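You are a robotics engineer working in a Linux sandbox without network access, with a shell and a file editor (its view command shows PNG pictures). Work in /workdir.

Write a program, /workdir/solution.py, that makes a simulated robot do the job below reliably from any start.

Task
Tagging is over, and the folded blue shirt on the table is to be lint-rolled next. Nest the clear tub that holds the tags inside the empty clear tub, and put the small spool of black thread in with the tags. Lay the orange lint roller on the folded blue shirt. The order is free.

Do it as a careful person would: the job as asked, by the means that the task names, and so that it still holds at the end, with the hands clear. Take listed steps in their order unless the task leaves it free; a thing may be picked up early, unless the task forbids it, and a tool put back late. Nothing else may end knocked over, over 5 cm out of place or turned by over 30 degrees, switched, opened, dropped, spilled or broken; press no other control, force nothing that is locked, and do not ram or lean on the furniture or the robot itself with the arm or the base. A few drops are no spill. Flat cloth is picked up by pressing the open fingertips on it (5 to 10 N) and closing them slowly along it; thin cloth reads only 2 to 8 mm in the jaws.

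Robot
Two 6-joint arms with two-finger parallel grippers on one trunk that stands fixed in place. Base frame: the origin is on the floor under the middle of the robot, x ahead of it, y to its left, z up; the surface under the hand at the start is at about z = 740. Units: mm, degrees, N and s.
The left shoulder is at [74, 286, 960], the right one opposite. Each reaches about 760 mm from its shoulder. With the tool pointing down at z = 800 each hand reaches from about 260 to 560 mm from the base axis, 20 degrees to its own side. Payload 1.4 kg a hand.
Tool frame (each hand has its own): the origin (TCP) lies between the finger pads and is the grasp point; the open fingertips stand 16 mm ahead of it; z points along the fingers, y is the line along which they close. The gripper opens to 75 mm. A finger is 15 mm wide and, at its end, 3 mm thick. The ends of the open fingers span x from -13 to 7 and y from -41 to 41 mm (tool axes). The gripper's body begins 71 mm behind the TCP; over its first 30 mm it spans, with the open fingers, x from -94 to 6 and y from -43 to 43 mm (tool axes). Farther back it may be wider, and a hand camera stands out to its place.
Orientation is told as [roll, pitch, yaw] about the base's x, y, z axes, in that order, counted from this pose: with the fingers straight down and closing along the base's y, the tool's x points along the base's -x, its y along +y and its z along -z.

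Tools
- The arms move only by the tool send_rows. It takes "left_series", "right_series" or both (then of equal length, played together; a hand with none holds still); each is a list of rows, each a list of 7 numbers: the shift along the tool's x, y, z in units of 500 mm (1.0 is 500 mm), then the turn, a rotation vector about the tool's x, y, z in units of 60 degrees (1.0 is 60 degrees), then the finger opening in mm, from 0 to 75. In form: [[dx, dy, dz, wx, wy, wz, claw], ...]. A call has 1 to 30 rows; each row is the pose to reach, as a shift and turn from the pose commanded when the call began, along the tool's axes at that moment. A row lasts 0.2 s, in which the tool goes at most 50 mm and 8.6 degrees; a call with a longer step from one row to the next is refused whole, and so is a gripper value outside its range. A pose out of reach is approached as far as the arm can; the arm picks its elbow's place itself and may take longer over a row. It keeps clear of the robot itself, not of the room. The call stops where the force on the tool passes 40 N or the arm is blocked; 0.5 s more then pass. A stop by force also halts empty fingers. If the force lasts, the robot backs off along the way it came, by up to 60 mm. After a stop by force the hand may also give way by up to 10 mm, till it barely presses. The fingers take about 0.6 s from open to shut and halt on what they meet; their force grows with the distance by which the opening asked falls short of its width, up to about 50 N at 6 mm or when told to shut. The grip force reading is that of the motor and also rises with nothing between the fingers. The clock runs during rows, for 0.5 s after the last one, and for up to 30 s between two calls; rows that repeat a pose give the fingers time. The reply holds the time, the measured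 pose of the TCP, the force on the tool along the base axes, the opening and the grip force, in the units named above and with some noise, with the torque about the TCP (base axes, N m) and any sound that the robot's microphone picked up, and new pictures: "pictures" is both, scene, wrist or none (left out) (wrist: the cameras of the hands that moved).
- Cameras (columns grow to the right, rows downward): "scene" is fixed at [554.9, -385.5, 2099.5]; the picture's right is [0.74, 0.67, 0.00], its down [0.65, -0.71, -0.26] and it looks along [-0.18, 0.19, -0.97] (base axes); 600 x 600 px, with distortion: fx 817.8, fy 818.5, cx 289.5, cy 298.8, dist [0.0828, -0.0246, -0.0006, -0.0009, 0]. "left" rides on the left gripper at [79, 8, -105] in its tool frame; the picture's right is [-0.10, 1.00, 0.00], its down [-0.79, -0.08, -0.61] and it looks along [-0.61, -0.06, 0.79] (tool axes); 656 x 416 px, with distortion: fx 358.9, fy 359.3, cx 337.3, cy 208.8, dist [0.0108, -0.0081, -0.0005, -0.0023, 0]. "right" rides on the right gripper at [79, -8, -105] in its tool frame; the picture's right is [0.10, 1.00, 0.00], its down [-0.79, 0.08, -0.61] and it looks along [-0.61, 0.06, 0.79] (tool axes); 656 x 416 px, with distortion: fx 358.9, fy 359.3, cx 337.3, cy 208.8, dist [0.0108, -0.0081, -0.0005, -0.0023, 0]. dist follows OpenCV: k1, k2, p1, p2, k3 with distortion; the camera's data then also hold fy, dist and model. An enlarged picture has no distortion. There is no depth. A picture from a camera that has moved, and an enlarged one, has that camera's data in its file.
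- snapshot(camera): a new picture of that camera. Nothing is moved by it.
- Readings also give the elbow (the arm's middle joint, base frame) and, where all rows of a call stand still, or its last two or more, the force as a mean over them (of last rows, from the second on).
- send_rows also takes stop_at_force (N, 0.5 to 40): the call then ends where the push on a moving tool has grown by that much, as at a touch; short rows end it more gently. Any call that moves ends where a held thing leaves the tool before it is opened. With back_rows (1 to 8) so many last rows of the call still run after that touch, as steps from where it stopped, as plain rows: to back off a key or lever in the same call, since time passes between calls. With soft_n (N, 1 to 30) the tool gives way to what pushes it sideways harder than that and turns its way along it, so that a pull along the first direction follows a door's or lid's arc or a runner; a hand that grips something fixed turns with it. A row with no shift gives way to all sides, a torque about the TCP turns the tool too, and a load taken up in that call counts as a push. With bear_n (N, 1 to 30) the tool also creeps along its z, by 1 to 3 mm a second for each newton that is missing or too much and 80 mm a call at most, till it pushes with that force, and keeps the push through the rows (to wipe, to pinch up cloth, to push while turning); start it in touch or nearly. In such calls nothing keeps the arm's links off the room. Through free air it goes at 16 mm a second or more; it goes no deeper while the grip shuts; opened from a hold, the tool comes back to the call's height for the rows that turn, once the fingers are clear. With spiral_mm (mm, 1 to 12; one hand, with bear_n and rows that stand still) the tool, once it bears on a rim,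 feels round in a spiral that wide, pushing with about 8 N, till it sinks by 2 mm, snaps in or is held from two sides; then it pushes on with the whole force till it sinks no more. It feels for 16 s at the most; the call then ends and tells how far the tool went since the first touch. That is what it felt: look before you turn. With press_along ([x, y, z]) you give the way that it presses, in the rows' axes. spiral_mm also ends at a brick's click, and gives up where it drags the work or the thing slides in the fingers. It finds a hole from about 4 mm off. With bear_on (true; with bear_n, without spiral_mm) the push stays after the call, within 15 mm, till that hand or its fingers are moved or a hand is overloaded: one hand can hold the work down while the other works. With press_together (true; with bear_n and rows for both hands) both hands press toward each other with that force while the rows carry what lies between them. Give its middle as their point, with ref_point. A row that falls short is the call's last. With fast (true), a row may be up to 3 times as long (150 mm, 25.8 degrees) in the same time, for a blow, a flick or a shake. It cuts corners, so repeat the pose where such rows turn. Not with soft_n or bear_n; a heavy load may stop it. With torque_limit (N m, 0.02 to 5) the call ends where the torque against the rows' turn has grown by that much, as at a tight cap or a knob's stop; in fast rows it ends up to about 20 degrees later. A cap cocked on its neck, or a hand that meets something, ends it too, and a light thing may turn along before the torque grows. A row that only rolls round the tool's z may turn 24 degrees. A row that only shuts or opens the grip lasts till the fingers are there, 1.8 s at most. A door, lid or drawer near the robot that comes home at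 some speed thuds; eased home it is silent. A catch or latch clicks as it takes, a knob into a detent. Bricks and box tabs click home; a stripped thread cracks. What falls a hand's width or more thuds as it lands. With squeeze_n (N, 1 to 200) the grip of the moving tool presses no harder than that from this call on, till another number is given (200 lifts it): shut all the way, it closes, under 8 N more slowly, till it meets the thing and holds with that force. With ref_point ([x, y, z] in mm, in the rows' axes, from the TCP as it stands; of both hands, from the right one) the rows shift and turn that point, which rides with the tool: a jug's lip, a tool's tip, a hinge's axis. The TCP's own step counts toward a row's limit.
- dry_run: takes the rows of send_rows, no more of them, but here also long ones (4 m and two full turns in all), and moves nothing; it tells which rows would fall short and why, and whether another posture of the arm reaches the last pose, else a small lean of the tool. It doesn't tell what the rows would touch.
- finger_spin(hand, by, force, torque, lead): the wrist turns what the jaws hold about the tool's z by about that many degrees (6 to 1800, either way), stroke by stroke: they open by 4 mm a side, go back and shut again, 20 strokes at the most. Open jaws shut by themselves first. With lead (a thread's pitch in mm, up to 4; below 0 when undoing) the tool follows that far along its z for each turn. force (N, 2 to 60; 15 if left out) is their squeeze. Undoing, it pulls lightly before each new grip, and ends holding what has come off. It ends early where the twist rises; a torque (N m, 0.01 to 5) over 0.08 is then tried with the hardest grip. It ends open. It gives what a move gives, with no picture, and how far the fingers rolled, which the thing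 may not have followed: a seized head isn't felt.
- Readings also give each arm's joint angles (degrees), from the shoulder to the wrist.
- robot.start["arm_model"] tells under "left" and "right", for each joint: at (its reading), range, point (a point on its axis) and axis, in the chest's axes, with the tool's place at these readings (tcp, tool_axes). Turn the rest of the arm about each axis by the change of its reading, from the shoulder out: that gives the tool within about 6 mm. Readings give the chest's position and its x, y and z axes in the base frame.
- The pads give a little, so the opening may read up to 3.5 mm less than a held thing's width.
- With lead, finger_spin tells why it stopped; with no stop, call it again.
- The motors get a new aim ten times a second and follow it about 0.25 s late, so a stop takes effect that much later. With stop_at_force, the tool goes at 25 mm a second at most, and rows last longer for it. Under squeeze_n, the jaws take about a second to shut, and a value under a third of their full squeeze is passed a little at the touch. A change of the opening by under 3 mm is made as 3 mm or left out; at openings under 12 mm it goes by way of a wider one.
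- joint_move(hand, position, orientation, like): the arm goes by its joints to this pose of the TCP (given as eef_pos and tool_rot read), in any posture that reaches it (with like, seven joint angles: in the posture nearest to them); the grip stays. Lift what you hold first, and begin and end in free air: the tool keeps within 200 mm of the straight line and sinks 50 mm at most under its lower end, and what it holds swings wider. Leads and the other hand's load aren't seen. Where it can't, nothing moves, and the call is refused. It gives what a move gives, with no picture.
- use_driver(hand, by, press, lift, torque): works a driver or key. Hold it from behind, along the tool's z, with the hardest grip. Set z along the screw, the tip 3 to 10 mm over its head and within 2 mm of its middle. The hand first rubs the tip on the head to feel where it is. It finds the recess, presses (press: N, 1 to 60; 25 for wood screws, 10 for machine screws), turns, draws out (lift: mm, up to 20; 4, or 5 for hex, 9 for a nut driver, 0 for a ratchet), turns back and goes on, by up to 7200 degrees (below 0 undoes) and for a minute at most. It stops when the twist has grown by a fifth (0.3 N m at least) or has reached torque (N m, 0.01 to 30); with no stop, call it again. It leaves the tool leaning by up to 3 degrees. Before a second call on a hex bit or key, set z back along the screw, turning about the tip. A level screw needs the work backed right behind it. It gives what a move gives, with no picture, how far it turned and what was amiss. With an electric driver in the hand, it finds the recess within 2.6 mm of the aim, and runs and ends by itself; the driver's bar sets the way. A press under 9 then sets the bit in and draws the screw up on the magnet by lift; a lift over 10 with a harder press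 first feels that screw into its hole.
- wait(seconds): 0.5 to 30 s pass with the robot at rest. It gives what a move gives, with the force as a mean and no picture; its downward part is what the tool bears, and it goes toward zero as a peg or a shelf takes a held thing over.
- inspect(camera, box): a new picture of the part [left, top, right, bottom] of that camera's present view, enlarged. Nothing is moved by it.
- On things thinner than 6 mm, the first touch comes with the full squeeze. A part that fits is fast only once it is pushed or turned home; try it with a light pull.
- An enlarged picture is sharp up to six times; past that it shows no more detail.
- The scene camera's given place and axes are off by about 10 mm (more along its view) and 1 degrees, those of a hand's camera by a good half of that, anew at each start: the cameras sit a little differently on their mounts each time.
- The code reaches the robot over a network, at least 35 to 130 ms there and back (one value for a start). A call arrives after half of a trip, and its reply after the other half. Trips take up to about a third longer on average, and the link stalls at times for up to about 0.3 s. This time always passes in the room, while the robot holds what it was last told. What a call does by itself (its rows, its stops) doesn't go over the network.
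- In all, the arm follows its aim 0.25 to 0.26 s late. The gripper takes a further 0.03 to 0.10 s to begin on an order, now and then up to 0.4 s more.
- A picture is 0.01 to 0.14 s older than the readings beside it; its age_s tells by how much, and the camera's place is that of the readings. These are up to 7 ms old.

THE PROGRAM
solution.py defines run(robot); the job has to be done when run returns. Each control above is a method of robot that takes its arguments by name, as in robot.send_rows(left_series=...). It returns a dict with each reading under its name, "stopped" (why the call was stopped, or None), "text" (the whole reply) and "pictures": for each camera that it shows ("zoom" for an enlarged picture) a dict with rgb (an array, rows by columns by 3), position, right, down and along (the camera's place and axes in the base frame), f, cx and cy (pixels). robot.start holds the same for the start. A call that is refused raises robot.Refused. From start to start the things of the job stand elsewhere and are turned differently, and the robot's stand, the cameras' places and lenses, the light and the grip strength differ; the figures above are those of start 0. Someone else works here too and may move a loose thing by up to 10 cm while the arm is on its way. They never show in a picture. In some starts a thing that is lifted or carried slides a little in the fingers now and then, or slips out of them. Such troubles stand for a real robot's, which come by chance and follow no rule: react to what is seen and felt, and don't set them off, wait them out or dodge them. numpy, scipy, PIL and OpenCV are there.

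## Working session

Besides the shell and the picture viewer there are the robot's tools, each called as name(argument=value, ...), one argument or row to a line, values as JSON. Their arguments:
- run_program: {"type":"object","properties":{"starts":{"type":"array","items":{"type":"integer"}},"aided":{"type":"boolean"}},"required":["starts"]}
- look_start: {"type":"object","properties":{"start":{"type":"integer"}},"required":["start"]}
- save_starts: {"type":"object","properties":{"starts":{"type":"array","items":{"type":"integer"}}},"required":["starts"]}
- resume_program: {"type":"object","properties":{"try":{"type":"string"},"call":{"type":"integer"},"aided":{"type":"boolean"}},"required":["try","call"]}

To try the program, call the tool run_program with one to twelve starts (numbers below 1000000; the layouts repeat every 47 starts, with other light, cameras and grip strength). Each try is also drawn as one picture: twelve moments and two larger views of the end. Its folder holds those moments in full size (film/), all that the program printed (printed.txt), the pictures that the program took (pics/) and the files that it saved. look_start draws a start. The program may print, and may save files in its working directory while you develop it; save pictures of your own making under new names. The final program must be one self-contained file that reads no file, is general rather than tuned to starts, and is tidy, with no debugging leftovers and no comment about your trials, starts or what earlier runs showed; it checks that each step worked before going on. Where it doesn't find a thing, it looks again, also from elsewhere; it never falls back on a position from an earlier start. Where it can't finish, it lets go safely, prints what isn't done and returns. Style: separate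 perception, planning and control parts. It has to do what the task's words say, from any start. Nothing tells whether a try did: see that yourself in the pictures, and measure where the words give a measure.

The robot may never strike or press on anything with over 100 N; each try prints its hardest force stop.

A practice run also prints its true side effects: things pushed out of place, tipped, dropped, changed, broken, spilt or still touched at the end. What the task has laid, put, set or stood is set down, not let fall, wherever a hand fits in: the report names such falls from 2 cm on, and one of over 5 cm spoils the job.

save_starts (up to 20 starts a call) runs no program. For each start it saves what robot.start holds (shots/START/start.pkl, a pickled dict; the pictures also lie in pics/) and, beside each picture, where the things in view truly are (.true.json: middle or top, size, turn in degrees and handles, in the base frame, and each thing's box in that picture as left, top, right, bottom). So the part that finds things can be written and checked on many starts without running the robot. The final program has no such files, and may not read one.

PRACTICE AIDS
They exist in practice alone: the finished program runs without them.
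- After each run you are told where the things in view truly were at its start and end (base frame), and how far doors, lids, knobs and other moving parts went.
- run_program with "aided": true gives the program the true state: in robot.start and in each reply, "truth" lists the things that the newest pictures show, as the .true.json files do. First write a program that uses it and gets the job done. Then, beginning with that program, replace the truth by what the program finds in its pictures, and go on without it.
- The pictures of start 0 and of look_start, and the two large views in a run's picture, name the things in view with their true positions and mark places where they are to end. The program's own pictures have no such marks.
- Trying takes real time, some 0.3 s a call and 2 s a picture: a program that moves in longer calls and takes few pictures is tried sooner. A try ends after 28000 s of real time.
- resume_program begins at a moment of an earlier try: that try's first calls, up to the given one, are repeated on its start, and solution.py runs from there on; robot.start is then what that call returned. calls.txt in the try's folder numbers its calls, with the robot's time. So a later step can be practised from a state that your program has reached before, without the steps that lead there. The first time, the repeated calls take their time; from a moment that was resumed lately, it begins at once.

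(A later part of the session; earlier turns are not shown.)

run_program(
  starts=[40,41,42,43,44,45,46,188,191,198],
)

```text
start 40: the program ran to its end; ended at 212 s after 154 calls; force stops 0; side effects: none; picture: runs/038_start40/film.png
truly, at the start (base frame, mm): tag tub middle [301.0, -94.0, 765.0], turned -105.0 degrees; lower plastic tub top [343.0, 174.0, 742.0], turned 95.0 degrees; thread spool middle [267.0, -193.0, 761.0], turned -38.0 degrees; tag tub top [301.0, -94.0, 742.0], turned -105.0 degrees; lint roller middle [581.0, -89.0, 763.0], turned -174.0 degrees; folded blue shirt middle [403.0, -481.0, 742.0], its own corners [[510.0, -437.0, 741.0], [518.0, -489.0, 741.0], [484.0, -393.0, 742.0], [508.0, -538.0, 743.0]], 30% lying open; tag string middle [265.0, -55.0, 746.0]; strung black hang tag middle [279.0, -88.0, 747.0], turned -19.0 degrees; length of tag string middle [241.0, -84.0, 744.0]; strung brown hang tag middle [312.0, -96.0, 747.0], turned 161.0 degrees; bare black tag card middle [293.0, -103.0, 745.0], turned -104.0 degrees; bare black tag card middle [287.0, -102.0, 743.0], turned -104.0 degrees; hank of tag string middle [357.0, -99.0, 753.0]; bare black tag card middle [315.0, -109.0, 746.0], turned -106.0 degrees; bare black tag card middle [317.0, -109.0, 745.0], turned -102.0 degrees; tag string middle [329.0, -134.0, 748.0]
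truly, at the end (base frame, mm): tag tub middle [333.0, 176.0, 781.0], turned -88.0 degrees; lower plastic tub top [334.0, 175.0, 742.0], turned 92.0 degrees; thread spool middle [332.0, 177.0, 785.0], turned -11.0 degrees; tag tub top [333.0, 176.0, 758.0], turned -88.0 degrees; lint roller middle [401.0, -478.0, 766.0], turned 107.0 degrees; folded blue shirt middle [403.0, -480.0, 742.0], its own corners [[509.0, -436.0, 741.0], [518.0, -488.0, 741.0], [484.0, -393.0, 742.0], [507.0, -537.0, 743.0]], 30% lying open; sticky roll middle [319.0, -504.0, 767.0], turned to -6.3 degrees (shut 0.0, open 360.0); shirt button middle [351.0, -490.0, 744.0], turned -80.0 degrees
truly, parts that move: sticky roll turns from 0 (shut) to 360 (open) degrees: -6 at the start, -8.8 to -6 on the way, -6.3 at the end
The job is done.

start 41: the program ran to its end; ended at 351 s after 175 calls; force stops 0; side effects: none; picture: runs/038_start41/film.png
truly, at the start (base frame, mm): tag tub middle [351.0, -120.0, 765.0], turned -98.0 degrees; lower plastic tub top [434.0, 79.0, 742.0], turned 131.0 degrees; thread spool middle [387.0, -337.0, 761.0], turned -93.0 degrees; tag tub top [351.0, -120.0, 742.0], turned -98.0 degrees; lint roller middle [710.0, -117.0, 763.0], turned 113.0 degrees; folded blue shirt middle [453.0, -481.0, 742.0], its own corners [[560.0, -437.0, 741.0], [568.0, -489.0, 741.0], [534.0, -393.0, 742.0], [558.0, -538.0, 743.0]], 30% lying open; tag string middle [311.0, -85.0, 746.0]; length of tag string middle [290.0, -117.0, 744.0]; strung black hang tag middle [329.0, -117.0, 747.0], turned -13.0 degrees; strung brown hang tag middle [362.0, -122.0, 747.0], turned 167.0 degrees; lower plastic tub middle [434.0, 79.0, 765.0], turned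 131.0 degrees; bare black tag card middle [337.0, -130.0, 743.0], turned -98.0 degrees; bare black tag card middle [343.0, -131.0, 745.0], turned -98.0 degrees; bare black tag card middle [366.0, -134.0, 746.0], turned -99.0 degrees; bare black tag card middle [368.0, -134.0, 745.0], turned -96.0 degrees; hank of tag string middle [407.0, -119.0, 753.0]
truly, at the end (base frame, mm): tag tub middle [433.0, 80.0, 781.0], turned -50.0 degrees; lower plastic tub top [434.0, 79.0, 742.0], turned 131.0 degrees; thread spool middle [432.0, 77.0, 785.0], turned -39.0 degrees; tag tub top [433.0, 80.0, 758.0], turned -50.0 degrees; lint roller middle [710.0, -117.0, 763.0], turned 113.0 degrees; folded blue shirt middle [453.0, -481.0, 742.0], its own corners [[560.0, -437.0, 741.0], [568.0, -489.0, 741.0], [534.0, -393.0, 742.0], [558.0, -538.0, 743.0]], 30% lying open; shirt button middle [400.0, -489.0, 744.0], turned -81.0 degrees; shirt button middle [497.0, -474.0, 746.0], turned -81.0 degrees
Trouble: no arm has a way to move the roller.
Trouble: no arm has a way to move the roller.
Trouble: no arm has a way to move the roller.
Trouble: no arm has a way to move the roller.
Trouble: no arm has a way to move the roller.
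Trouble: no arm has a way to move the roller.
Trouble: no arm has a way to move the roller.
Trouble: no arm has a way to move the roller.
Trouble: no arm has a way to move the roller.
Not done, or not seen to be done: lay the lint roller on the shirt.

start 42: the program ran to its end; ended at 198 s after 132 calls; force stops 0; side effects: none; picture: runs/038_start42/film.png
truly, at the start (base frame, mm): tag tub middle [492.0, -43.0, 765.0], turned -82.0 degrees; lower plastic tub top [419.0, 153.0, 742.0], turned -42.0 degrees; thread spool middle [366.0, -204.0, 761.0], turned -130.0 degrees; tag tub top [492.0, -43.0, 742.0], turned -82.0 degrees; lint roller middle [519.0, -206.0, 763.0], turned -93.0 degrees; folded blue shirt middle [453.0, -431.0, 742.0], its own corners [[560.0, -387.0, 741.0], [568.0, -439.0, 741.0], [534.0, -343.0, 742.0], [558.0, -488.0, 743.0]], 30% lying open; shirt button middle [400.0, -439.0, 744.0], turned -81.0 degrees; lower plastic tub middle [419.0, 153.0, 765.0], turned -42.0 degrees; tag string middle [444.0, -21.0, 746.0]; length of tag string middle [433.0, -57.0, 744.0]; shirt button middle [497.0, -424.0, 746.0], turned -81.0 degrees; strung black hang tag middle [470.0, -46.0, 747.0], turned 3.0 degrees; bare black tag card middle [482.0, -56.0, 743.0], turned -82.0 degrees; bare black tag card middle [488.0, -55.0, 745.0], turned -82.0 degrees; strung brown hang tag middle [503.0, -42.0, 747.0], turned -177.0 degrees; bare black tag card middle [510.0, -52.0, 746.0], turned -83.0 degrees
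truly, at the end (base frame, mm): tag tub middle [415.0, 153.0, 781.0], turned -44.0 degrees; lower plastic tub top [416.0, 154.0, 742.0], turned -43.0 degrees; thread spool middle [401.0, 166.0, 785.0], turned -83.0 degrees; tag tub top [415.0, 153.0, 758.0], turned -44.0 degrees; lint roller middle [453.0, -431.0, 766.0], turned -40.0 degrees; folded blue shirt middle [453.0, -431.0, 742.0], its own corners [[560.0, -387.0, 741.0], [568.0, -439.0, 741.0], [534.0, -343.0, 742.0], [558.0, -488.0, 743.0]], 30% lying open; shirt button middle [401.0, -440.0, 744.0], turned -81.0 degrees; shirt button middle [497.0, -424.0, 746.0], turned -81.0 degrees; sticky roll middle [508.0, -365.0, 768.0], turned to -32.0 degrees (shut 0.0, open 360.0)
truly, parts that move: sticky roll turns from 0 (shut) to 360 (open) degrees: -5.9 at the start, -32 to -5.9 on the way, -32 at the end
The job is done.

start 43: the program ran to its end; ended at 205 s after 139 calls; force stops 0; side effects: none; picture: runs/038_start43/film.png
truly, at the start (base frame, mm): tag tub middle [388.0, -66.0, 765.0], turned 78.0 degrees; lower plastic tub top [549.0, 189.0, 742.0], turned -97.0 degrees; thread spool middle [345.0, -265.0, 761.0], turned -53.0 degrees; tag tub top [388.0, -66.0, 742.0], turned 78.0 degrees; lint roller middle [517.0, -240.0, 763.0], turned -90.0 degrees; folded blue shirt middle [453.0, -481.0, 742.0], its own corners [[560.0, -437.0, 741.0], [568.0, -489.0, 741.0], [534.0, -393.0, 742.0], [558.0, -538.0, 743.0]], 30% lying open; hank of tag string middle [332.0, -64.0, 753.0]; tag string middle [358.0, -28.0, 748.0]; bare black tag card middle [374.0, -51.0, 746.0], turned 77.0 degrees; bare black tag card middle [372.0, -51.0, 745.0], turned 81.0 degrees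; strung brown hang tag middle [377.0, -64.0, 747.0], turned -17.0 degrees; bare black tag card middle [402.0, -57.0, 743.0], turned 79.0 degrees; strung black hang tag middle [410.0, -71.0, 747.0], turned 164.0 degrees; tag string middle [426.0, -103.0, 746.0]; length of tag string middle [448.0, -73.0, 744.0]; shirt button middle [400.0, -489.0, 744.0], turned -81.0 degrees
truly, at the end (base frame, mm): tag tub middle [551.0, 190.0, 781.0], turned 83.0 degrees; lower plastic tub top [552.0, 191.0, 742.0], turned -97.0 degrees; thread spool middle [550.0, 200.0, 785.0], turned -46.0 degrees; tag tub top [551.0, 190.0, 758.0], turned 83.0 degrees; lint roller middle [456.0, -464.0, 766.0], turned -99.0 degrees; folded blue shirt middle [453.0, -481.0, 742.0], its own corners [[560.0, -437.0, 741.0], [568.0, -489.0, 741.0], [534.0, -393.0, 742.0], [558.0, -538.0, 743.0]], 30% lying open; shirt button middle [400.0, -489.0, 744.0], turned -81.0 degrees; shirt button middle [497.0, -474.0, 746.0], turned -81.0 degrees; sticky roll middle [541.0, -478.0, 767.0], turned to -6.5 degrees (shut 0.0, open 360.0)
truly, parts that move: sticky roll turns from 0 (shut) to 360 (open) degrees: -5.9 at the start, -6.8 to -4.1 on the way, -6.5 at the end
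The job is done.

start 44: the program ran to its end; ended at 347 s after 188 calls; force stops 0; side effects: none; picture: runs/038_start44/film.png
truly, at the start (base frame, mm): tag tub middle [436.0, -26.0, 765.0], turned 81.0 degrees; lower plastic tub top [402.0, 238.0, 742.0], turned -171.0 degrees; thread spool middle [307.0, -204.0, 761.0], turned -109.0 degrees; tag tub top [436.0, -26.0, 742.0], turned 81.0 degrees; lint roller middle [527.0, -192.0, 763.0], turned -95.0 degrees; folded blue shirt middle [453.0, -431.0, 742.0], its own corners [[560.0, -387.0, 741.0], [568.0, -439.0, 741.0], [534.0, -343.0, 742.0], [558.0, -488.0, 743.0]], 30% lying open; hank of tag string middle [380.0, -26.0, 753.0]; tag string middle [404.0, 11.0, 748.0]; bare black tag card middle [421.0, -12.0, 746.0], turned 80.0 degrees; bare black tag card middle [419.0, -12.0, 745.0], turned 83.0 degrees; strung brown hang tag middle [425.0, -24.0, 747.0], turned -14.0 degrees; bare black tag card middle [450.0, -17.0, 743.0], turned 81.0 degrees; tag string middle [476.0, -61.0, 746.0]; strung black hang tag middle [458.0, -30.0, 747.0], turned 166.0 degrees; lower plastic tub middle [402.0, 238.0, 765.0], turned -171.0 degrees; length of tag string middle [496.0, -30.0, 744.0]
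truly, at the end (base frame, mm): tag tub middle [399.0, 234.0, 781.0], turned -173.0 degrees; thread spool middle [402.0, 236.0, 785.0], turned 4.0 degrees; tag tub top [399.0, 234.0, 758.0], turned -173.0 degrees; lint roller middle [465.0, -438.0, 766.0], turned -99.0 degrees; folded blue shirt middle [453.0, -431.0, 742.0], its own corners [[560.0, -387.0, 741.0], [568.0, -439.0, 741.0], [534.0, -343.0, 742.0], [558.0, -488.0, 743.0]], 30% lying open; shirt button middle [401.0, -440.0, 744.0], turned -81.0 degrees; length of tag string middle [382.0, 298.0, 759.0]; tag string middle [423.0, 282.0, 762.0]
truly, parts that move: sticky roll turns from 0 (shut) to 360 (open) degrees: -5.9 at the start, -61.9 to -5.9 on the way, -61.9 at the end
Not done, or not seen to be done: lay the lint roller on the shirt.

start 45: the program ran to its end; ended at 194 s after 129 calls; force stops 0; side effects: none; picture: runs/038_start45/film.png
truly, at the start (base frame, mm): tag tub middle [513.0, -66.0, 765.0], turned 85.0 degrees; lower plastic tub top [537.0, 221.0, 742.0], turned 164.0 degrees; thread spool middle [407.0, -221.0, 761.0], turned -145.0 degrees; tag tub top [513.0, -66.0, 742.0], turned 85.0 degrees; lint roller middle [567.0, -240.0, 763.0], turned -90.0 degrees; folded blue shirt middle [503.0, -481.0, 742.0], its own corners [[610.0, -437.0, 741.0], [618.0, -489.0, 741.0], [584.0, -393.0, 742.0], [608.0, -538.0, 743.0]], 30% lying open; hank of tag string middle [458.0, -70.0, 753.0]; tag string middle [479.0, -31.0, 748.0]; bare black tag card middle [495.0, -53.0, 745.0], turned 87.0 degrees; bare black tag card middle [497.0, -53.0, 746.0], turned 84.0 degrees; strung brown hang tag middle [502.0, -65.0, 747.0], turned -10.0 degrees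; strung black hang tag middle [535.0, -68.0, 747.0], turned 170.0 degrees; tag string middle [555.0, -98.0, 746.0]; bare black tag card middle [526.0, -56.0, 743.0], turned 85.0 degrees; shirt button middle [450.0, -489.0, 744.0], turned -81.0 degrees; lower plastic tub middle [537.0, 221.0, 765.0], turned 164.0 degrees
truly, at the end (base frame, mm): tag tub middle [533.0, 217.0, 781.0], turned 163.0 degrees; lower plastic tub top [534.0, 217.0, 742.0], turned 163.0 degrees; thread spool middle [541.0, 214.0, 786.0], turned -76.0 degrees; tag tub top [533.0, 217.0, 758.0], turned 163.0 degrees; lint roller middle [512.0, -481.0, 766.0], turned -98.0 degrees; folded blue shirt middle [503.0, -481.0, 742.0], its own corners [[610.0, -437.0, 741.0], [618.0, -489.0, 741.0], [584.0, -393.0, 742.0], [608.0, -538.0, 743.0]], 30% lying open; shirt button middle [451.0, -490.0, 744.0], turned -81.0 degrees
truly, parts that move: sticky roll turns from 0 (shut) to 360 (open) degrees: -5.9 at the start, -51.7 to -5.9 on the way, -51.7 at the end
The job is done.

start 46: the program ran to its end; ended at 189 s after 128 calls; force stops 0; side effects: none; picture: runs/038_start46/film.png
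truly, at the start (base frame, mm): tag tub middle [450.0, -40.0, 765.0], turned -90.0 degrees; lower plastic tub top [458.0, 188.0, 742.0], turned -125.0 degrees; thread spool middle [355.0, -227.0, 761.0], turned -80.0 degrees; tag tub top [450.0, -40.0, 742.0], turned -90.0 degrees; lint roller middle [558.0, -211.0, 763.0], turned -88.0 degrees; folded blue shirt middle [453.0, -431.0, 742.0], its own corners [[560.0, -387.0, 741.0], [568.0, -439.0, 741.0], [534.0, -343.0, 742.0], [558.0, -488.0, 743.0]], 30% lying open; shirt button middle [400.0, -439.0, 744.0], turned -81.0 degrees; length of tag string middle [390.0, -45.0, 744.0]; shirt button middle [497.0, -424.0, 746.0], turned -81.0 degrees; bare black tag card middle [438.0, -52.0, 743.0], turned -90.0 degrees; bare black tag card middle [444.0, -52.0, 745.0], turned -90.0 degrees; strung black hang tag middle [427.0, -40.0, 747.0], turned -5.0 degrees; tag string middle [487.0, -72.0, 748.0]; bare black tag card middle [467.0, -52.0, 746.0], turned -91.0 degrees; bare black tag card middle [469.0, -51.0, 745.0], turned -88.0 degrees; strung brown hang tag middle [461.0, -40.0, 747.0], turned 175.0 degrees
truly, at the end (base frame, mm): tag tub middle [459.0, 189.0, 781.0], turned -125.0 degrees; lower plastic tub top [458.0, 188.0, 742.0], turned -125.0 degrees; thread spool middle [466.0, 197.0, 785.0], turned -111.0 degrees; tag tub top [459.0, 189.0, 758.0], turned -125.0 degrees; lint roller middle [460.0, -431.0, 766.0], turned -99.0 degrees; folded blue shirt middle [453.0, -431.0, 742.0], its own corners [[560.0, -387.0, 741.0], [568.0, -439.0, 741.0], [534.0, -343.0, 742.0], [558.0, -488.0, 743.0]], 30% lying open; shirt button middle [401.0, -440.0, 744.0], turned -81.0 degrees; shirt button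 middle [497.0, -424.0, 746.0], turned -81.0 degrees
truly, parts that move: sticky roll turns from 0 (shut) to 360 (open) degrees: -5.9 at the start, -53.5 to -2.2 on the way, -53.5 at the end; kitchen scale tare button slides from 0 (shut) to 2 (open) mm: -0 at the start, -0 to -0 on the way, -0 at the end
The job is done.

start 188: the program ran to its end; ended at 230 s after 148 calls; force stops 0; side effects: none; picture: runs/038_start188/film.png
truly, at the start (base frame, mm): tag tub middle [369.0, -82.0, 765.0], turned 87.0 degrees; lower plastic tub top [417.0, 193.0, 742.0], turned 118.0 degrees; thread spool middle [317.0, -341.0, 761.0], turned -66.0 degrees; tag tub top [369.0, -82.0, 742.0], turned 87.0 degrees; lint roller middle [576.0, -113.0, 763.0], turned -179.0 degrees; folded blue shirt middle [403.0, -481.0, 742.0], its own corners [[510.0, -436.0, 741.0], [518.0, -489.0, 741.0], [484.0, -393.0, 742.0], [508.0, -538.0, 743.0]], 30% lying open; tag string middle [333.0, -49.0, 748.0]; hank of tag string middle [314.0, -88.0, 753.0]; bare black tag card middle [353.0, -70.0, 746.0], turned 86.0 degrees; bare black tag card middle [351.0, -70.0, 745.0], turned 90.0 degrees; strung brown hang tag middle [358.0, -82.0, 747.0], turned -8.0 degrees; bare black tag card middle [382.0, -71.0, 743.0], turned 88.0 degrees; strung black hang tag middle [392.0, -83.0, 747.0], turned 173.0 degrees; length of tag string middle [430.0, -79.0, 744.0]; tag string middle [412.0, -113.0, 746.0]; lower plastic tub middle [417.0, 193.0, 765.0], turned 118.0 degrees
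truly, at the end (base frame, mm): tag tub middle [410.0, 187.0, 781.0], turned 116.0 degrees; lower plastic tub top [411.0, 185.0, 742.0], turned 116.0 degrees; thread spool middle [407.0, 204.0, 785.0], turned -43.0 degrees; tag tub top [410.0, 187.0, 758.0], turned 116.0 degrees; lint roller middle [407.0, -476.0, 765.0], turned 110.0 degrees; folded blue shirt middle [403.0, -480.0, 742.0], its own corners [[510.0, -436.0, 741.0], [518.0, -488.0, 741.0], [484.0, -392.0, 742.0], [508.0, -537.0, 743.0]], 30% lying open; sticky roll middle [326.0, -505.0, 767.0], turned to -11.6 degrees (shut 0.0, open 360.0); shirt button middle [351.0, -489.0, 744.0], turned -81.0 degrees
truly, parts that move: sticky roll turns from 0 (shut) to 360 (open) degrees: -5.9 at the start, -11.7 to -5.9 on the way, -11.6 at the end
The job is done.

start 191: the program ran to its end; ended at 250 s after 165 calls; force stops 0; side effects: none; picture: runs/038_start191/film.png
truly, at the start (base frame, mm): tag tub middle [360.0, 197.0, 765.0], turned -143.0 degrees; lower plastic tub top [171.0, 471.0, 742.0], turned -168.0 degrees; thread spool middle [467.0, 74.0, 761.0], turned -31.0 degrees; tag tub top [360.0, 197.0, 742.0], turned -143.0 degrees; lint roller middle [487.0, 467.0, 763.0], turned -140.0 degrees; folded blue shirt middle [660.0, 51.0, 742.0], its own corners [[705.0, 158.0, 741.0], [748.0, 127.0, 741.0], [656.0, 171.0, 742.0], [775.0, 85.0, 743.0]], 30% lying open; lower plastic tub middle [171.0, 471.0, 765.0], turned -168.0 degrees; tag string middle [357.0, 250.0, 746.0]; length of tag string middle [320.0, 242.0, 744.0]; sticky roll middle [542.0, 401.0, 763.0], turned to -5.7 degrees (shut 0.0, open 360.0); strung black hang tag middle [347.0,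 215.0, 747.0], turned -58.0 degrees; bare black tag card middle [344.0, 200.0, 743.0], turned -143.0 degrees; bare black tag card middle [348.0, 195.0, 745.0], turned -143.0 degrees; strung brown hang tag middle [367.0, 188.0, 747.0], turned 122.0 degrees; bare black tag card middle [361.0, 177.0, 746.0], turned -144.0 degrees; bare black tag card middle [363.0, 175.0, 745.0], turned -141.0 degrees
truly, at the end (base frame, mm): tag tub middle [214.0, 497.0, 781.0], turned -145.0 degrees; lower plastic tub top [212.0, 497.0, 742.0], turned -145.0 degrees; thread spool middle [221.0, 502.0, 785.0], turned -25.0 degrees; tag tub top [214.0, 497.0, 758.0], turned -145.0 degrees; lint roller middle [662.0, 67.0, 765.0], turned 168.0 degrees; folded blue shirt middle [660.0, 51.0, 742.0], its own corners [[704.0, 158.0, 741.0], [748.0, 127.0, 741.0], [656.0, 171.0, 742.0], [775.0, 85.0, 743.0]], 30% lying open; length of tag string middle [178.0, 547.0, 761.0]; tag string middle [212.0, 550.0, 762.0]; strung black hang tag middle [202.0, 515.0, 763.0], turned -60.0 degrees; bare black tag card middle [198.0, 500.0, 759.0], turned -145.0 degrees; strung brown hang tag middle [221.0, 487.0, 763.0], turned 120.0 degrees; lower plastic tub middle [212.0, 497.0, 765.0], turned -145.0 degrees; bare black tag card middle [215.0, 476.0, 762.0], turned -146.0 degrees; bare black tag card middle [216.0, 475.0, 761.0], turned -143.0 degrees; tag string middle [211.0, 450.0, 764.0]; hank of tag string middle [254.0, 458.0, 769.0]
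truly, parts that move: sticky roll turns from 0 (shut) to 360 (open) degrees: -5.7 at the start, -35 to -5.7 on the way, -34.1 at the end
The job is done.

start 198: the program ran to its end; ended at 253 s after 168 calls; force stops 0; side effects: none; picture: runs/038_start198/film.png
truly, at the start (base frame, mm): tag tub middle [359.0, 45.0, 765.0], turned -142.0 degrees; lower plastic tub top [556.0, 245.0, 742.0], turned 153.0 degrees; thread spool middle [374.0, -255.0, 761.0], turned 140.0 degrees; tag tub top [359.0, 45.0, 742.0], turned -142.0 degrees; lint roller middle [690.0, 8.0, 763.0], turned 115.0 degrees; folded blue shirt middle [453.0, -381.0, 742.0], its own corners [[560.0, -337.0, 741.0], [568.0, -389.0, 741.0], [534.0, -293.0, 742.0], [558.0, -438.0, 743.0]], 30% lying open; length of tag string middle [318.0, 89.0, 744.0]; strung black hang tag middle [345.0, 63.0, 747.0], turned -57.0 degrees; bare black tag card middle [347.0, 43.0, 745.0], turned -142.0 degrees; bare black tag card middle [343.0, 48.0, 743.0], turned -142.0 degrees; tag string middle [354.0, 98.0, 746.0]; strung brown hang tag middle [366.0, 36.0, 747.0], turned 123.0 degrees; bare black tag card middle [361.0, 25.0, 746.0], turned -143.0 degrees; bare black tag card middle [362.0, 23.0, 745.0], turned -140.0 degrees; tag string middle [357.0, -4.0, 748.0]; hank of tag string middle [400.0, 8.0, 753.0]
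truly, at the end (base frame, mm): tag tub middle [556.0, 244.0, 781.0], turned -28.0 degrees; thread spool middle [556.0, 244.0, 785.0], turned -99.0 degrees; tag tub top [556.0, 244.0, 758.0], turned -28.0 degrees; lint roller middle [459.0, -372.0, 766.0], turned 114.0 degrees; folded blue shirt middle [453.0, -381.0, 742.0], its own corners [[560.0, -337.0, 741.0], [568.0, -389.0, 741.0], [534.0, -293.0, 742.0], [558.0, -438.0, 743.0]], 30% lying open; sticky roll middle [381.0, -407.0, 767.0], turned to 13.5 degrees (shut 0.0, open 360.0); shirt button middle [401.0, -389.0, 744.0], turned -81.0 degrees
truly, parts that move: sticky roll turns from 0 (shut) to 360 (open) degrees: -5.9 at the start, -5.9 to 14.3 on the way, 13.5 at the end
The job is done.
```

```bash
cd /workdir; ls runs/038_start41 runs/038_start44; cat runs/038_start44/printed.txt; cat parts/50_plan.py
```

```text
runs/038_start41:
calls.txt
film
film.png
pics
printed.txt
solution.py

runs/038_start44:
calls.txt
film
film.png
pics
printed.txt
solution.py
Not done, or not seen to be done: lay the lint roller on the shirt.


# ======================================================================================
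# Planning: room for the hand
# ======================================================================================

@dataclass
class Block:
    """A prism on a rounded rectangle (half x, half y, corner radius); with a `wall` it is hollow."""
    pose: np.ndarray
    outline: tuple
    height: float
    wall: float = np.inf

    def distances(self, points):
        """How far the points lie beside the block, and how far above its top."""
        local = transform(inverse(self.pose), points)
        beside = rounded_distance(local[..., 0], local[..., 1], *self.outline)
        return np.maximum(beside, -beside - self.wall), local[..., 2] - self.height


def clearance(points, blocks):
    return min((np.maximum(*block.distances(points)).min() for block in blocks), default=np.inf)


def tub_blocks(pose):
    return [Block(pose, Tub.FLANGE_OUT[:3], Tub.HEIGHT, 12.0)]


def spool_blocks(pose):
    radius, top = (Spool.RADIUS, Spool.HALF) if Spool.stands(pose) else (24.0, Spool.RADIUS)
    return [Block(make_pose(position=pose[:3, 3]), (radius,) * 3, top)]


def roller_blocks(pose):
    parts = ((23.0, (47.0, 59.0, 20.0), 47.0), (110.0, (40.0, 15.0, 2.0), 47.0), (171.0, (22.0, 15.0, 8.0), 30.0))
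    return [Block(pose @ flat_pose(x, 0.0, 0.0, 0.0), outline, height) for x, outline, height in parts]


def platform_blocks(base):
    return [Block(base @ flat_pose(*Platform.MIDDLE, 0.0, 0.0), (*Platform.HALF, 1.0), Platform.TOP)]


BLOCKS = {"tag tub": tub_blocks, "empty tub": tub_blocks, "spool": spool_blocks, "roller": roller_blocks}


def blocks_of(layout, names):
    return [block for name in names if name in layout and name in BLOCKS for block in BLOCKS[name](layout[name])]


def cargo_of(layout, name):
    """The things that go along when this one is moved."""
    return {"spool"} if name == "tag tub" and "spool" in layout and spool_is_with_tags(layout) else set()


HAND_BULK = np.vstack([lattice((50, 25), (43, 21.5), (15, 15)) + [-44, 0, -86],
                       lattice((50, 50), (52, 52), (20, 20)) + [-44, 0, -145],
                       lattice((14, 14), (22, 22), (15, 15)) + [79, 0, -105],
                       lattice((12, 12), (15, 15), (0, 1)) + [38, 0, -96]])


def finger_points(opening):
    return np.vstack([line for side in (-1, 1) for line in finger_lines(opening, side)])


def stand_off(tools):
    """Where the hand takes its last look before a grasp, and where it goes back to after letting go."""
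    return drawn_back(tools, 60.0)


# ======================================================================================
# Planning: how each thing is held and where it may go
# ======================================================================================

@dataclass
class Grasp:
    tool: np.ndarray        # the tool's pose in the thing's own frame
    width: float            # of what lies between the pads
    cost: float = 0.0
    slack: float = 9.0      # a wider gap than this allows means that the fingers have caught something else

    def opening(self):
        return self.width + 24.0

    def holds_at(self, gap):
        return gap > max(1.2, self.width - 9.0)


def tool_pose(position, yaw=0.0, tilt=0.0, lean=0.0, pad=(0.0, 0.0)):
    """A tool pose with the pads' point (x, z) at `position`; `lean` turns about the closing line, `tilt` slants it."""
    rotation = turn([0.0, 0.0, yaw]) @ FINGERS_DOWN @ turn([tilt, 0.0, 0.0]) @ turn([0.0, lean, 0.0])
    return make_pose(rotation, position - rotation @ [pad[0], 0.0, pad[1]])


def lowest_pad_point(lean):
    return FINGER_PAD[np.argmax(FINGER_PAD @ [-np.sin(lean), np.cos(lean)])]


LEANS = rad(np.arange(-40, 41, 8))


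def tub_grasps(pose):
    """One wall is pinched across its flange and its ledge, which keeps the tub from swinging in the fingers.

    What lies in a leaning tub has slid to its low end, so a pinch toward the high end costs more.
    """
    slant, depth, grasps = rad(13), 20.5, []
    long_walls = [(side, along, 60.3, 58.0, abs(along) / 15) for side in (-90, 90) for along in (0, -15, 15, -30, 30)]
    short_walls = [(side, 0, 87.3, 31.0, 3.0) for side in (0, 180)]
    for (side, along, out, straight, cost), way, lean in itertools.product(long_walls + short_walls, (1, -1), LEANS):
        tips = np.array([along, out - depth * np.sin(slant), Tub.HEIGHT - depth * np.cos(slant)])
        tool = tool_pose(tips, (1 - way) * np.pi / 2, way * slant, lean, lowest_pad_point(lean))
        fingers = transform(tool, finger_points(0.0))
        if np.abs(fingers[fingers[:, 2] < Tub.HEIGHT + 4.0, 0]).max() < straight:
            wall = flat_pose(0.0, 0.0, rad(side), 0.0)
            uphill = max(along * (pose @ wall)[2, 0], 0.0)
            grasps.append(Grasp(wall @ tool, 5.5, cost + (lean / rad(20)) ** 2 + uphill, 2.5))
    return grasps


def spool_grasps(pose):
    if Spool.stands(pose):
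        return [Grasp(tool_pose(5.0 * UP, yaw, 0.0, lean, (-3.0, 1.0)), 2 * Spool.RADIUS, (lean / rad(25)) ** 2)
                for yaw, lean in itertools.product(rad(np.arange(0, 360, 15)), LEANS)]
    from_table = inverse(Spool.lying(0.0, 0.0, 0.0, 0.0))
    return [Grasp(from_table @ tool_pose(4.0 * UP, quarter * np.pi / 2, 0.0, lean, lowest_pad_point(lean)),
                  2 * (Spool.HALF if quarter % 2 else Spool.RADIUS), (lean / rad(20)) ** 2 + 2.0 * (quarter % 2))
            for quarter, lean in itertools.product(range(4), LEANS)]


def roller_grasps(_):
    """By the handle if the arm reaches it, else by the fork's band; never by the sticky roll."""
    grasps, yaws = [], (0.0, np.pi)
    for x, yaw, tilt, lean, depth in itertools.product((94.0, 104.0, 114.0, 124.0), yaws, rad(np.arange(-55, 56, 11)),
                                                       rad(np.arange(-48, 49, 12)), (8.0, 0.0)):
        cost = (tilt / rad(35)) ** 2 + (lean / rad(30)) ** 2 + (x - 94.0) / 20 + (8.0 - depth) / 8
        grasp = Grasp(tool_pose(Roller.on_axis(x, 0.0), yaw, tilt, lean, (-4.0, -depth)), 26.0, cost)
        fingers = transform(grasp.tool, finger_points(grasp.width))
        if fingers[fingers[:, 2] < 50.0, 0].min() > Roller.NECK:
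            grasps.append(grasp)
    for index, side, yaw, lean in itertools.product((3, 4, 5, 6), (1, -1), yaws, rad(np.arange(-48, 49, 8))):
        before, at, after = Roller.FORK[index - 1:index + 2] * [1, side]
        tool = tool_pose([*at, 23.0], yaw + np.arctan2(*(after - before)[::-1]), 0.0, lean, lowest_pad_point(lean))
        grasp = Grasp(tool, 5.0, 5.0 + (lean / rad(30)) ** 2)
        fingers = transform(tool, finger_points(grasp.opening()))
        if np.hypot(fingers[:, 0], fingers[:, 2] - Roller.RADIUS).min() > Roller.RADIUS + 4.0:
            grasps.append(grasp)
    return grasps


GRASPS = {"tag tub": tub_grasps, "empty tub": tub_grasps, "spool": spool_grasps, "roller": roller_grasps}


def resting_pose(name, pose):
    """The thing's pose when it rests at the origin in the way it does now."""
    if name != "spool":
        return np.eye(4)
    return Spool.standing(0.0, 0.0, 0.0) if Spool.stands(pose) else Spool.lying(0.0, 0.0, 0.0, 0.0)


def spool_goals(layout):
    rest = resting_pose("spool", layout["spool"])
    return [(layout["tag tub"] @ flat_pose(x, y, yaw, Tub.TAGS_Z) @ rest, (x / 10) ** 2 + (y / 20) ** 2)
            for x, y, _ in lattice((14, 14), (36, 18), (0, 1)) for yaw in rad(np.arange(0, 360, 15))]


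def tub_goals(layout):
    """Just above the seat, where the outer fingertip comes to the lower tub's rim."""
    return [(layout["empty tub"] @ flat_pose(0.0, 0.0, yaw, Tub.NESTED_RISE + 5.5), 0.0) for yaw in (0.0, np.pi)]


def roller_goals(layout):
    shirt, goals = layout["shirt"], []
    for (x, y, _), yaw in itertools.product(lattice((30, 10), (30, 10), (0, 1)), rad(np.arange(0, 360, 10))):
        pose = flat_pose(*(shirt.middle() + [x, y]), yaw, Shirt.TOP) @ flat_pose(-Roller.MIDDLE, 0.0, 0.0, 0.0)
        depth = shirt.depth_of(transform(pose, Roller.FEET)).min()
        if depth > 12.0:
            goals.append((pose, (max(40.0 - depth, 0.0) / 10) ** 2 + (np.hypot(x, y) / 20) ** 2))
    return goals


def table_goals(name, pose, target, is_bare):
    """Places on the bare table, between the thing and its target, to rest it for another grasp."""
    middle, rest, goals = 0.6 * pose[:2, 3] + 0.4 * target, resting_pose(name, pose), []
    for (x, y, _), yaw in itertools.product(lattice((160, 40), (160, 40), (0, 1)), rad(np.arange(0, 360, 30))):
        goal = flat_pose(*(middle + [x, y]), yaw) @ rest
        if is_bare(transform(goal, BODIES[name])).all():
            goals.append((goal, (np.hypot(x, y) / 80) ** 2))
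    return goals


def nearby_goals(name, home, platform, is_bare):
    """Places clear of the platform that the thing can be slid to; if at all possible it stays near its home."""
    goals = []
    for x, y, degrees in lattice((88, 4), (88, 4), (25, 12.5)):
        goal = stepped(home, np.array([x, y, 0.0, 0.0, 0.0, rad(degrees)]))
        body = transform(goal, BODIES[name])
        if 9.0 < (room := clearance(body, platform)) < 35.0 and is_bare(body).mean() > 0.8:
            shift = np.hypot(x, y)
            goals.append((goal, shift / 40 + max(shift - 43.5, 0.0) + (max(24.0 - room, 0.0) / 6) ** 2))
    return goals


# ======================================================================================
# Planning: moving a thing
# ======================================================================================

@dataclass
class Plan:
    hand: str
    grasp: Grasp
    goal: np.ndarray        # the thing's pose when set down
    path: list              # the tool's poses from above the start to above the goal


class Planner:
    """Chooses hand, grasp, goal and path for one thing among the others.

    `least_margin` is how far the arm stays from its limits; `room` scales the gaps that the hand keeps at a grasp.
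    """

    PLATFORM_ROOM = 5.0

    def __init__(self, calibration, layout, name, target, least_margin=3.0, room=1.0):
        self.calibration, self.name, self.least_margin, self.room = calibration, name, least_margin, room
        cargo = cargo_of(layout, name)
        self.cargo, self.target = blocks_of(layout, cargo), blocks_of(layout, [target])
        self.others = blocks_of(layout, set(layout) - {name, target} - cargo)
        self.platform = platform_blocks(calibration.base())

    def is_caught(self, pose):
        """Whether the thing, lying there, is too near the platform to be lifted."""
        return clearance(transform(pose, BODIES[self.name]), self.platform) < self.PLATFORM_ROOM

    def _reach_cost(self, hand, tools):
        """Grows toward the arm's limits; infinite where the tool can't come to these poses and leave them."""
        lifted = tools.copy()
        lifted[..., 2, 3] += 75.0 if self.target else 52.0
        margin = self.calibration.margin(hand, [tools, lifted, stand_off(tools)]).min(axis=0)
        return np.where(margin > self.least_margin, (np.maximum(18.0 - margin, 0.0) / 8) ** 2, np.inf)

    def _hand_fits(self, grasp, thing, cargo=()):
        """Whether the open hand can come straight to its grasp of the thing and touch nothing on the way."""
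        tool = thing @ grasp.tool
        tools = np.linspace(tool, stand_off(tool), 4)
        fingers, bulk = placed(tools, finger_points(grasp.opening())), placed(tools, HAND_BULK)
        gaps = ((fingers[..., 2].min() - TABLE_Z, 3.0), (bulk[..., 2].min() - TABLE_Z, 18.0),
                (clearance(bulk, BLOCKS[self.name](thing) + self.target + self.others), 14.0),
                (clearance(fingers, self.others + self.platform), 9.0),
                (clearance(fingers, [*self.target, *cargo]), 3.5))
        return all(gap > least * self.room for gap, least in gaps) and clearance(bulk, self.platform) > 19.0

    def hover(self, hand, tool):
        """A pose over the tool's stand-off that is high enough to swing to, or None."""
        near = stand_off(tool)
        lowest = transform(near, np.vstack([HAND_BULK, finger_points(WIDE_OPEN)]))[:, 2].min()
        inward = unit(np.append(self.calibration.kinematics[hand].base - near[:2, 3], 0.0))
        poses = np.array([shifted(near, max(TABLE_Z + 120.0 - lowest, 20.0) * UP + distance * inward)
                          for distance in (0.0, 25.0, 50.0, 80.0, -30.0)])
        margins = self.calibration.margin(hand, poses)
        return poses[np.argmax(np.minimum(margins, 15.0))] if margins.max() > self.least_margin else None

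    def _lifts(self, points, headroom):
        """For the points of hand and load at each step of a way: how high it takes to clear what lies near.

        The roller goes higher than the rest, as its roll may droop.
        """
        floor = TABLE_Z + (52.0 if self.name == "roller" else 32.0)
        lifts = np.maximum(floor - points[..., 2].min(axis=1), np.linspace(0.0, 25.0, len(points)))
        for blocks, berth in ((self.others, 35.0), (self.target, 90.0)):
            for beside, above in (block.distances(points) for block in blocks):
                lifts = np.maximum(lifts, np.where(beside < berth, headroom - above, 0.0).max(axis=1))
        return maximum_filter1d(lifts, 3, mode="nearest")

    def _keeps_off_platform(self, tools, grasp):
        """Whether hand and load have room on this way; the load may come no nearer than it is at either end."""
        rooms = [clearance(load, self.platform) for load in placed(tools @ inverse(grasp.tool), BODIES[self.name])]
        return (min(rooms) > min(20.0, rooms[0], rooms[-1]) - 1.5
                and clearance(placed(tools, HAND_BULK), self.platform) > 19.0)

    def _path(self, hand, grasp, start, goal, headroom):
        """Tool poses that carry the thing no higher than it takes, in a bow round the platform if need be; or None."""
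        for bow in (0.0, 50.0, 100.0):
            things = np.array([start] + legs(start, goal, 22.0, rad(6.0)))
            things[:, 0, 3] += bow * np.sin(np.linspace(0.0, np.pi, len(things)))
            tools = things @ grasp.tool
            lifts = self._lifts(np.concatenate([placed(things, BODIES[self.name]), placed(tools, HAND_BULK),
                                                placed(tools, finger_points(grasp.width))], axis=1), headroom)
            if lifts is None:
                break
            tools[:, 2, 3] += lifts
            if self._keeps_off_platform(tools, grasp):
                steady = np.abs(np.diff(self.calibration.kinematics[hand].solve(tools)[0], axis=0)).max() < rad(40)
                in_reach = self.calibration.margin(hand, tools).min() > self.least_margin - 1.0
                return list(tools) if steady and in_reach else None
        return None

    def lookout(self, hand, grasp, tool, view, camera, points):
        """A way from the tool's pose, up and aside, to where its camera sees most of the points past the load."""
        def merit(shift):
            seen = view.sees(view.project(points, shifted(camera, shift)))
            return seen.mean() - np.linalg.norm(shift[:2]) / 700.0

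        load, above = np.vstack([HAND_BULK, transform(inverse(grasp.tool), BODIES[self.name])]), raised(tool, 12.0)
        for shift in sorted(lattice((150, 30), (150, 30), (0, 1)) + 12.0 * UP, key=merit, reverse=True):
            way = np.linspace(above, shifted(tool, shift), 5)
            if (self.calibration.margin(hand, way).min() > self.least_margin and self._keeps_off_platform(way, grasp)
                    and clearance(placed(way, load), self.others) > 20.0
                    and clearance(transform(way[-1], load), self.platform) > 20.0):
                return [above, way[-1]] if shift[:2].any() else []
        return []

    def _goal_costs(self, hand, grasp, start, goals):
        poses, costs = np.array([pose for pose, _ in goals]), np.array([cost for _, cost in goals])
        return self._reach_cost(hand, poses @ grasp.tool) + costs + (angles_to(poses, start) / rad(120)) ** 2

    def free(self, goals):
        """Those goals at which the thing keeps off the others and the platform."""
        return [(pose, cost) for pose, cost in goals
                if clearance(transform(pose, BODIES[self.name]), self.others) > 10.0 and not self.is_caught(pose)]

    def delivery(self, hand, grasp, start, goals):
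        """The best plan that brings the thing, held by this grasp, to one of the goals; or None.

        If the arm reaches that high, the load goes with headroom enough to swing down in the fingers on the way.
        """
        costs = self._goal_costs(hand, grasp, start, goals) if goals else np.zeros(0)
        for index in np.argsort(costs)[:min(25, np.isfinite(costs).sum())]:
            goal = goals[index][0]
            paths = (self._path(hand, grasp, start, goal, headroom) for headroom in (42.0, 34.0, 25.0))
            path = self._hand_fits(grasp, goal) and next(filter(None, paths), None)
            if path and self.hover(hand, goal @ grasp.tool) is not None:
                return Plan(hand, grasp, goal, path)
        return None

    def plans(self, start, goals, most=np.inf):
        """Ways to bring the thing from where it rests to one of the goals, the best first, up to the `most` cost."""
        grasps, goals = GRASPS[self.name](start), self.free(goals)
        options, tools = [], start @ np.array([grasp.tool for grasp in grasps])
        for hand in HANDS if goals else ():
            costs = self._reach_cost(hand, tools) + [grasp.cost for grasp in grasps]
            likely = np.argsort(costs)[:np.isfinite(costs).sum()]
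            fitting = (index for index in likely if self._hand_fits(grasps[index], start, self.cargo))
            for index in itertools.islice(fitting, 200):
                options.append((costs[index] + self._goal_costs(hand, grasps[index], start, goals).min(), hand, index))
        for cost, hand, index in sorted(options):
            if cost < most and self.hover(hand, tools[index]) is not None:
                plan = self.delivery(hand, grasps[index], start, goals)
                if plan:
                    plan.cost = cost  # dev
                    yield plan


class SlidePlanner(Planner):
    """Plans ways on which the thing stays on the table."""

    def _lifts(self, points, _):
        return np.full(len(points), -1.0) if clearance(points, self.others) > 4.0 else None
```

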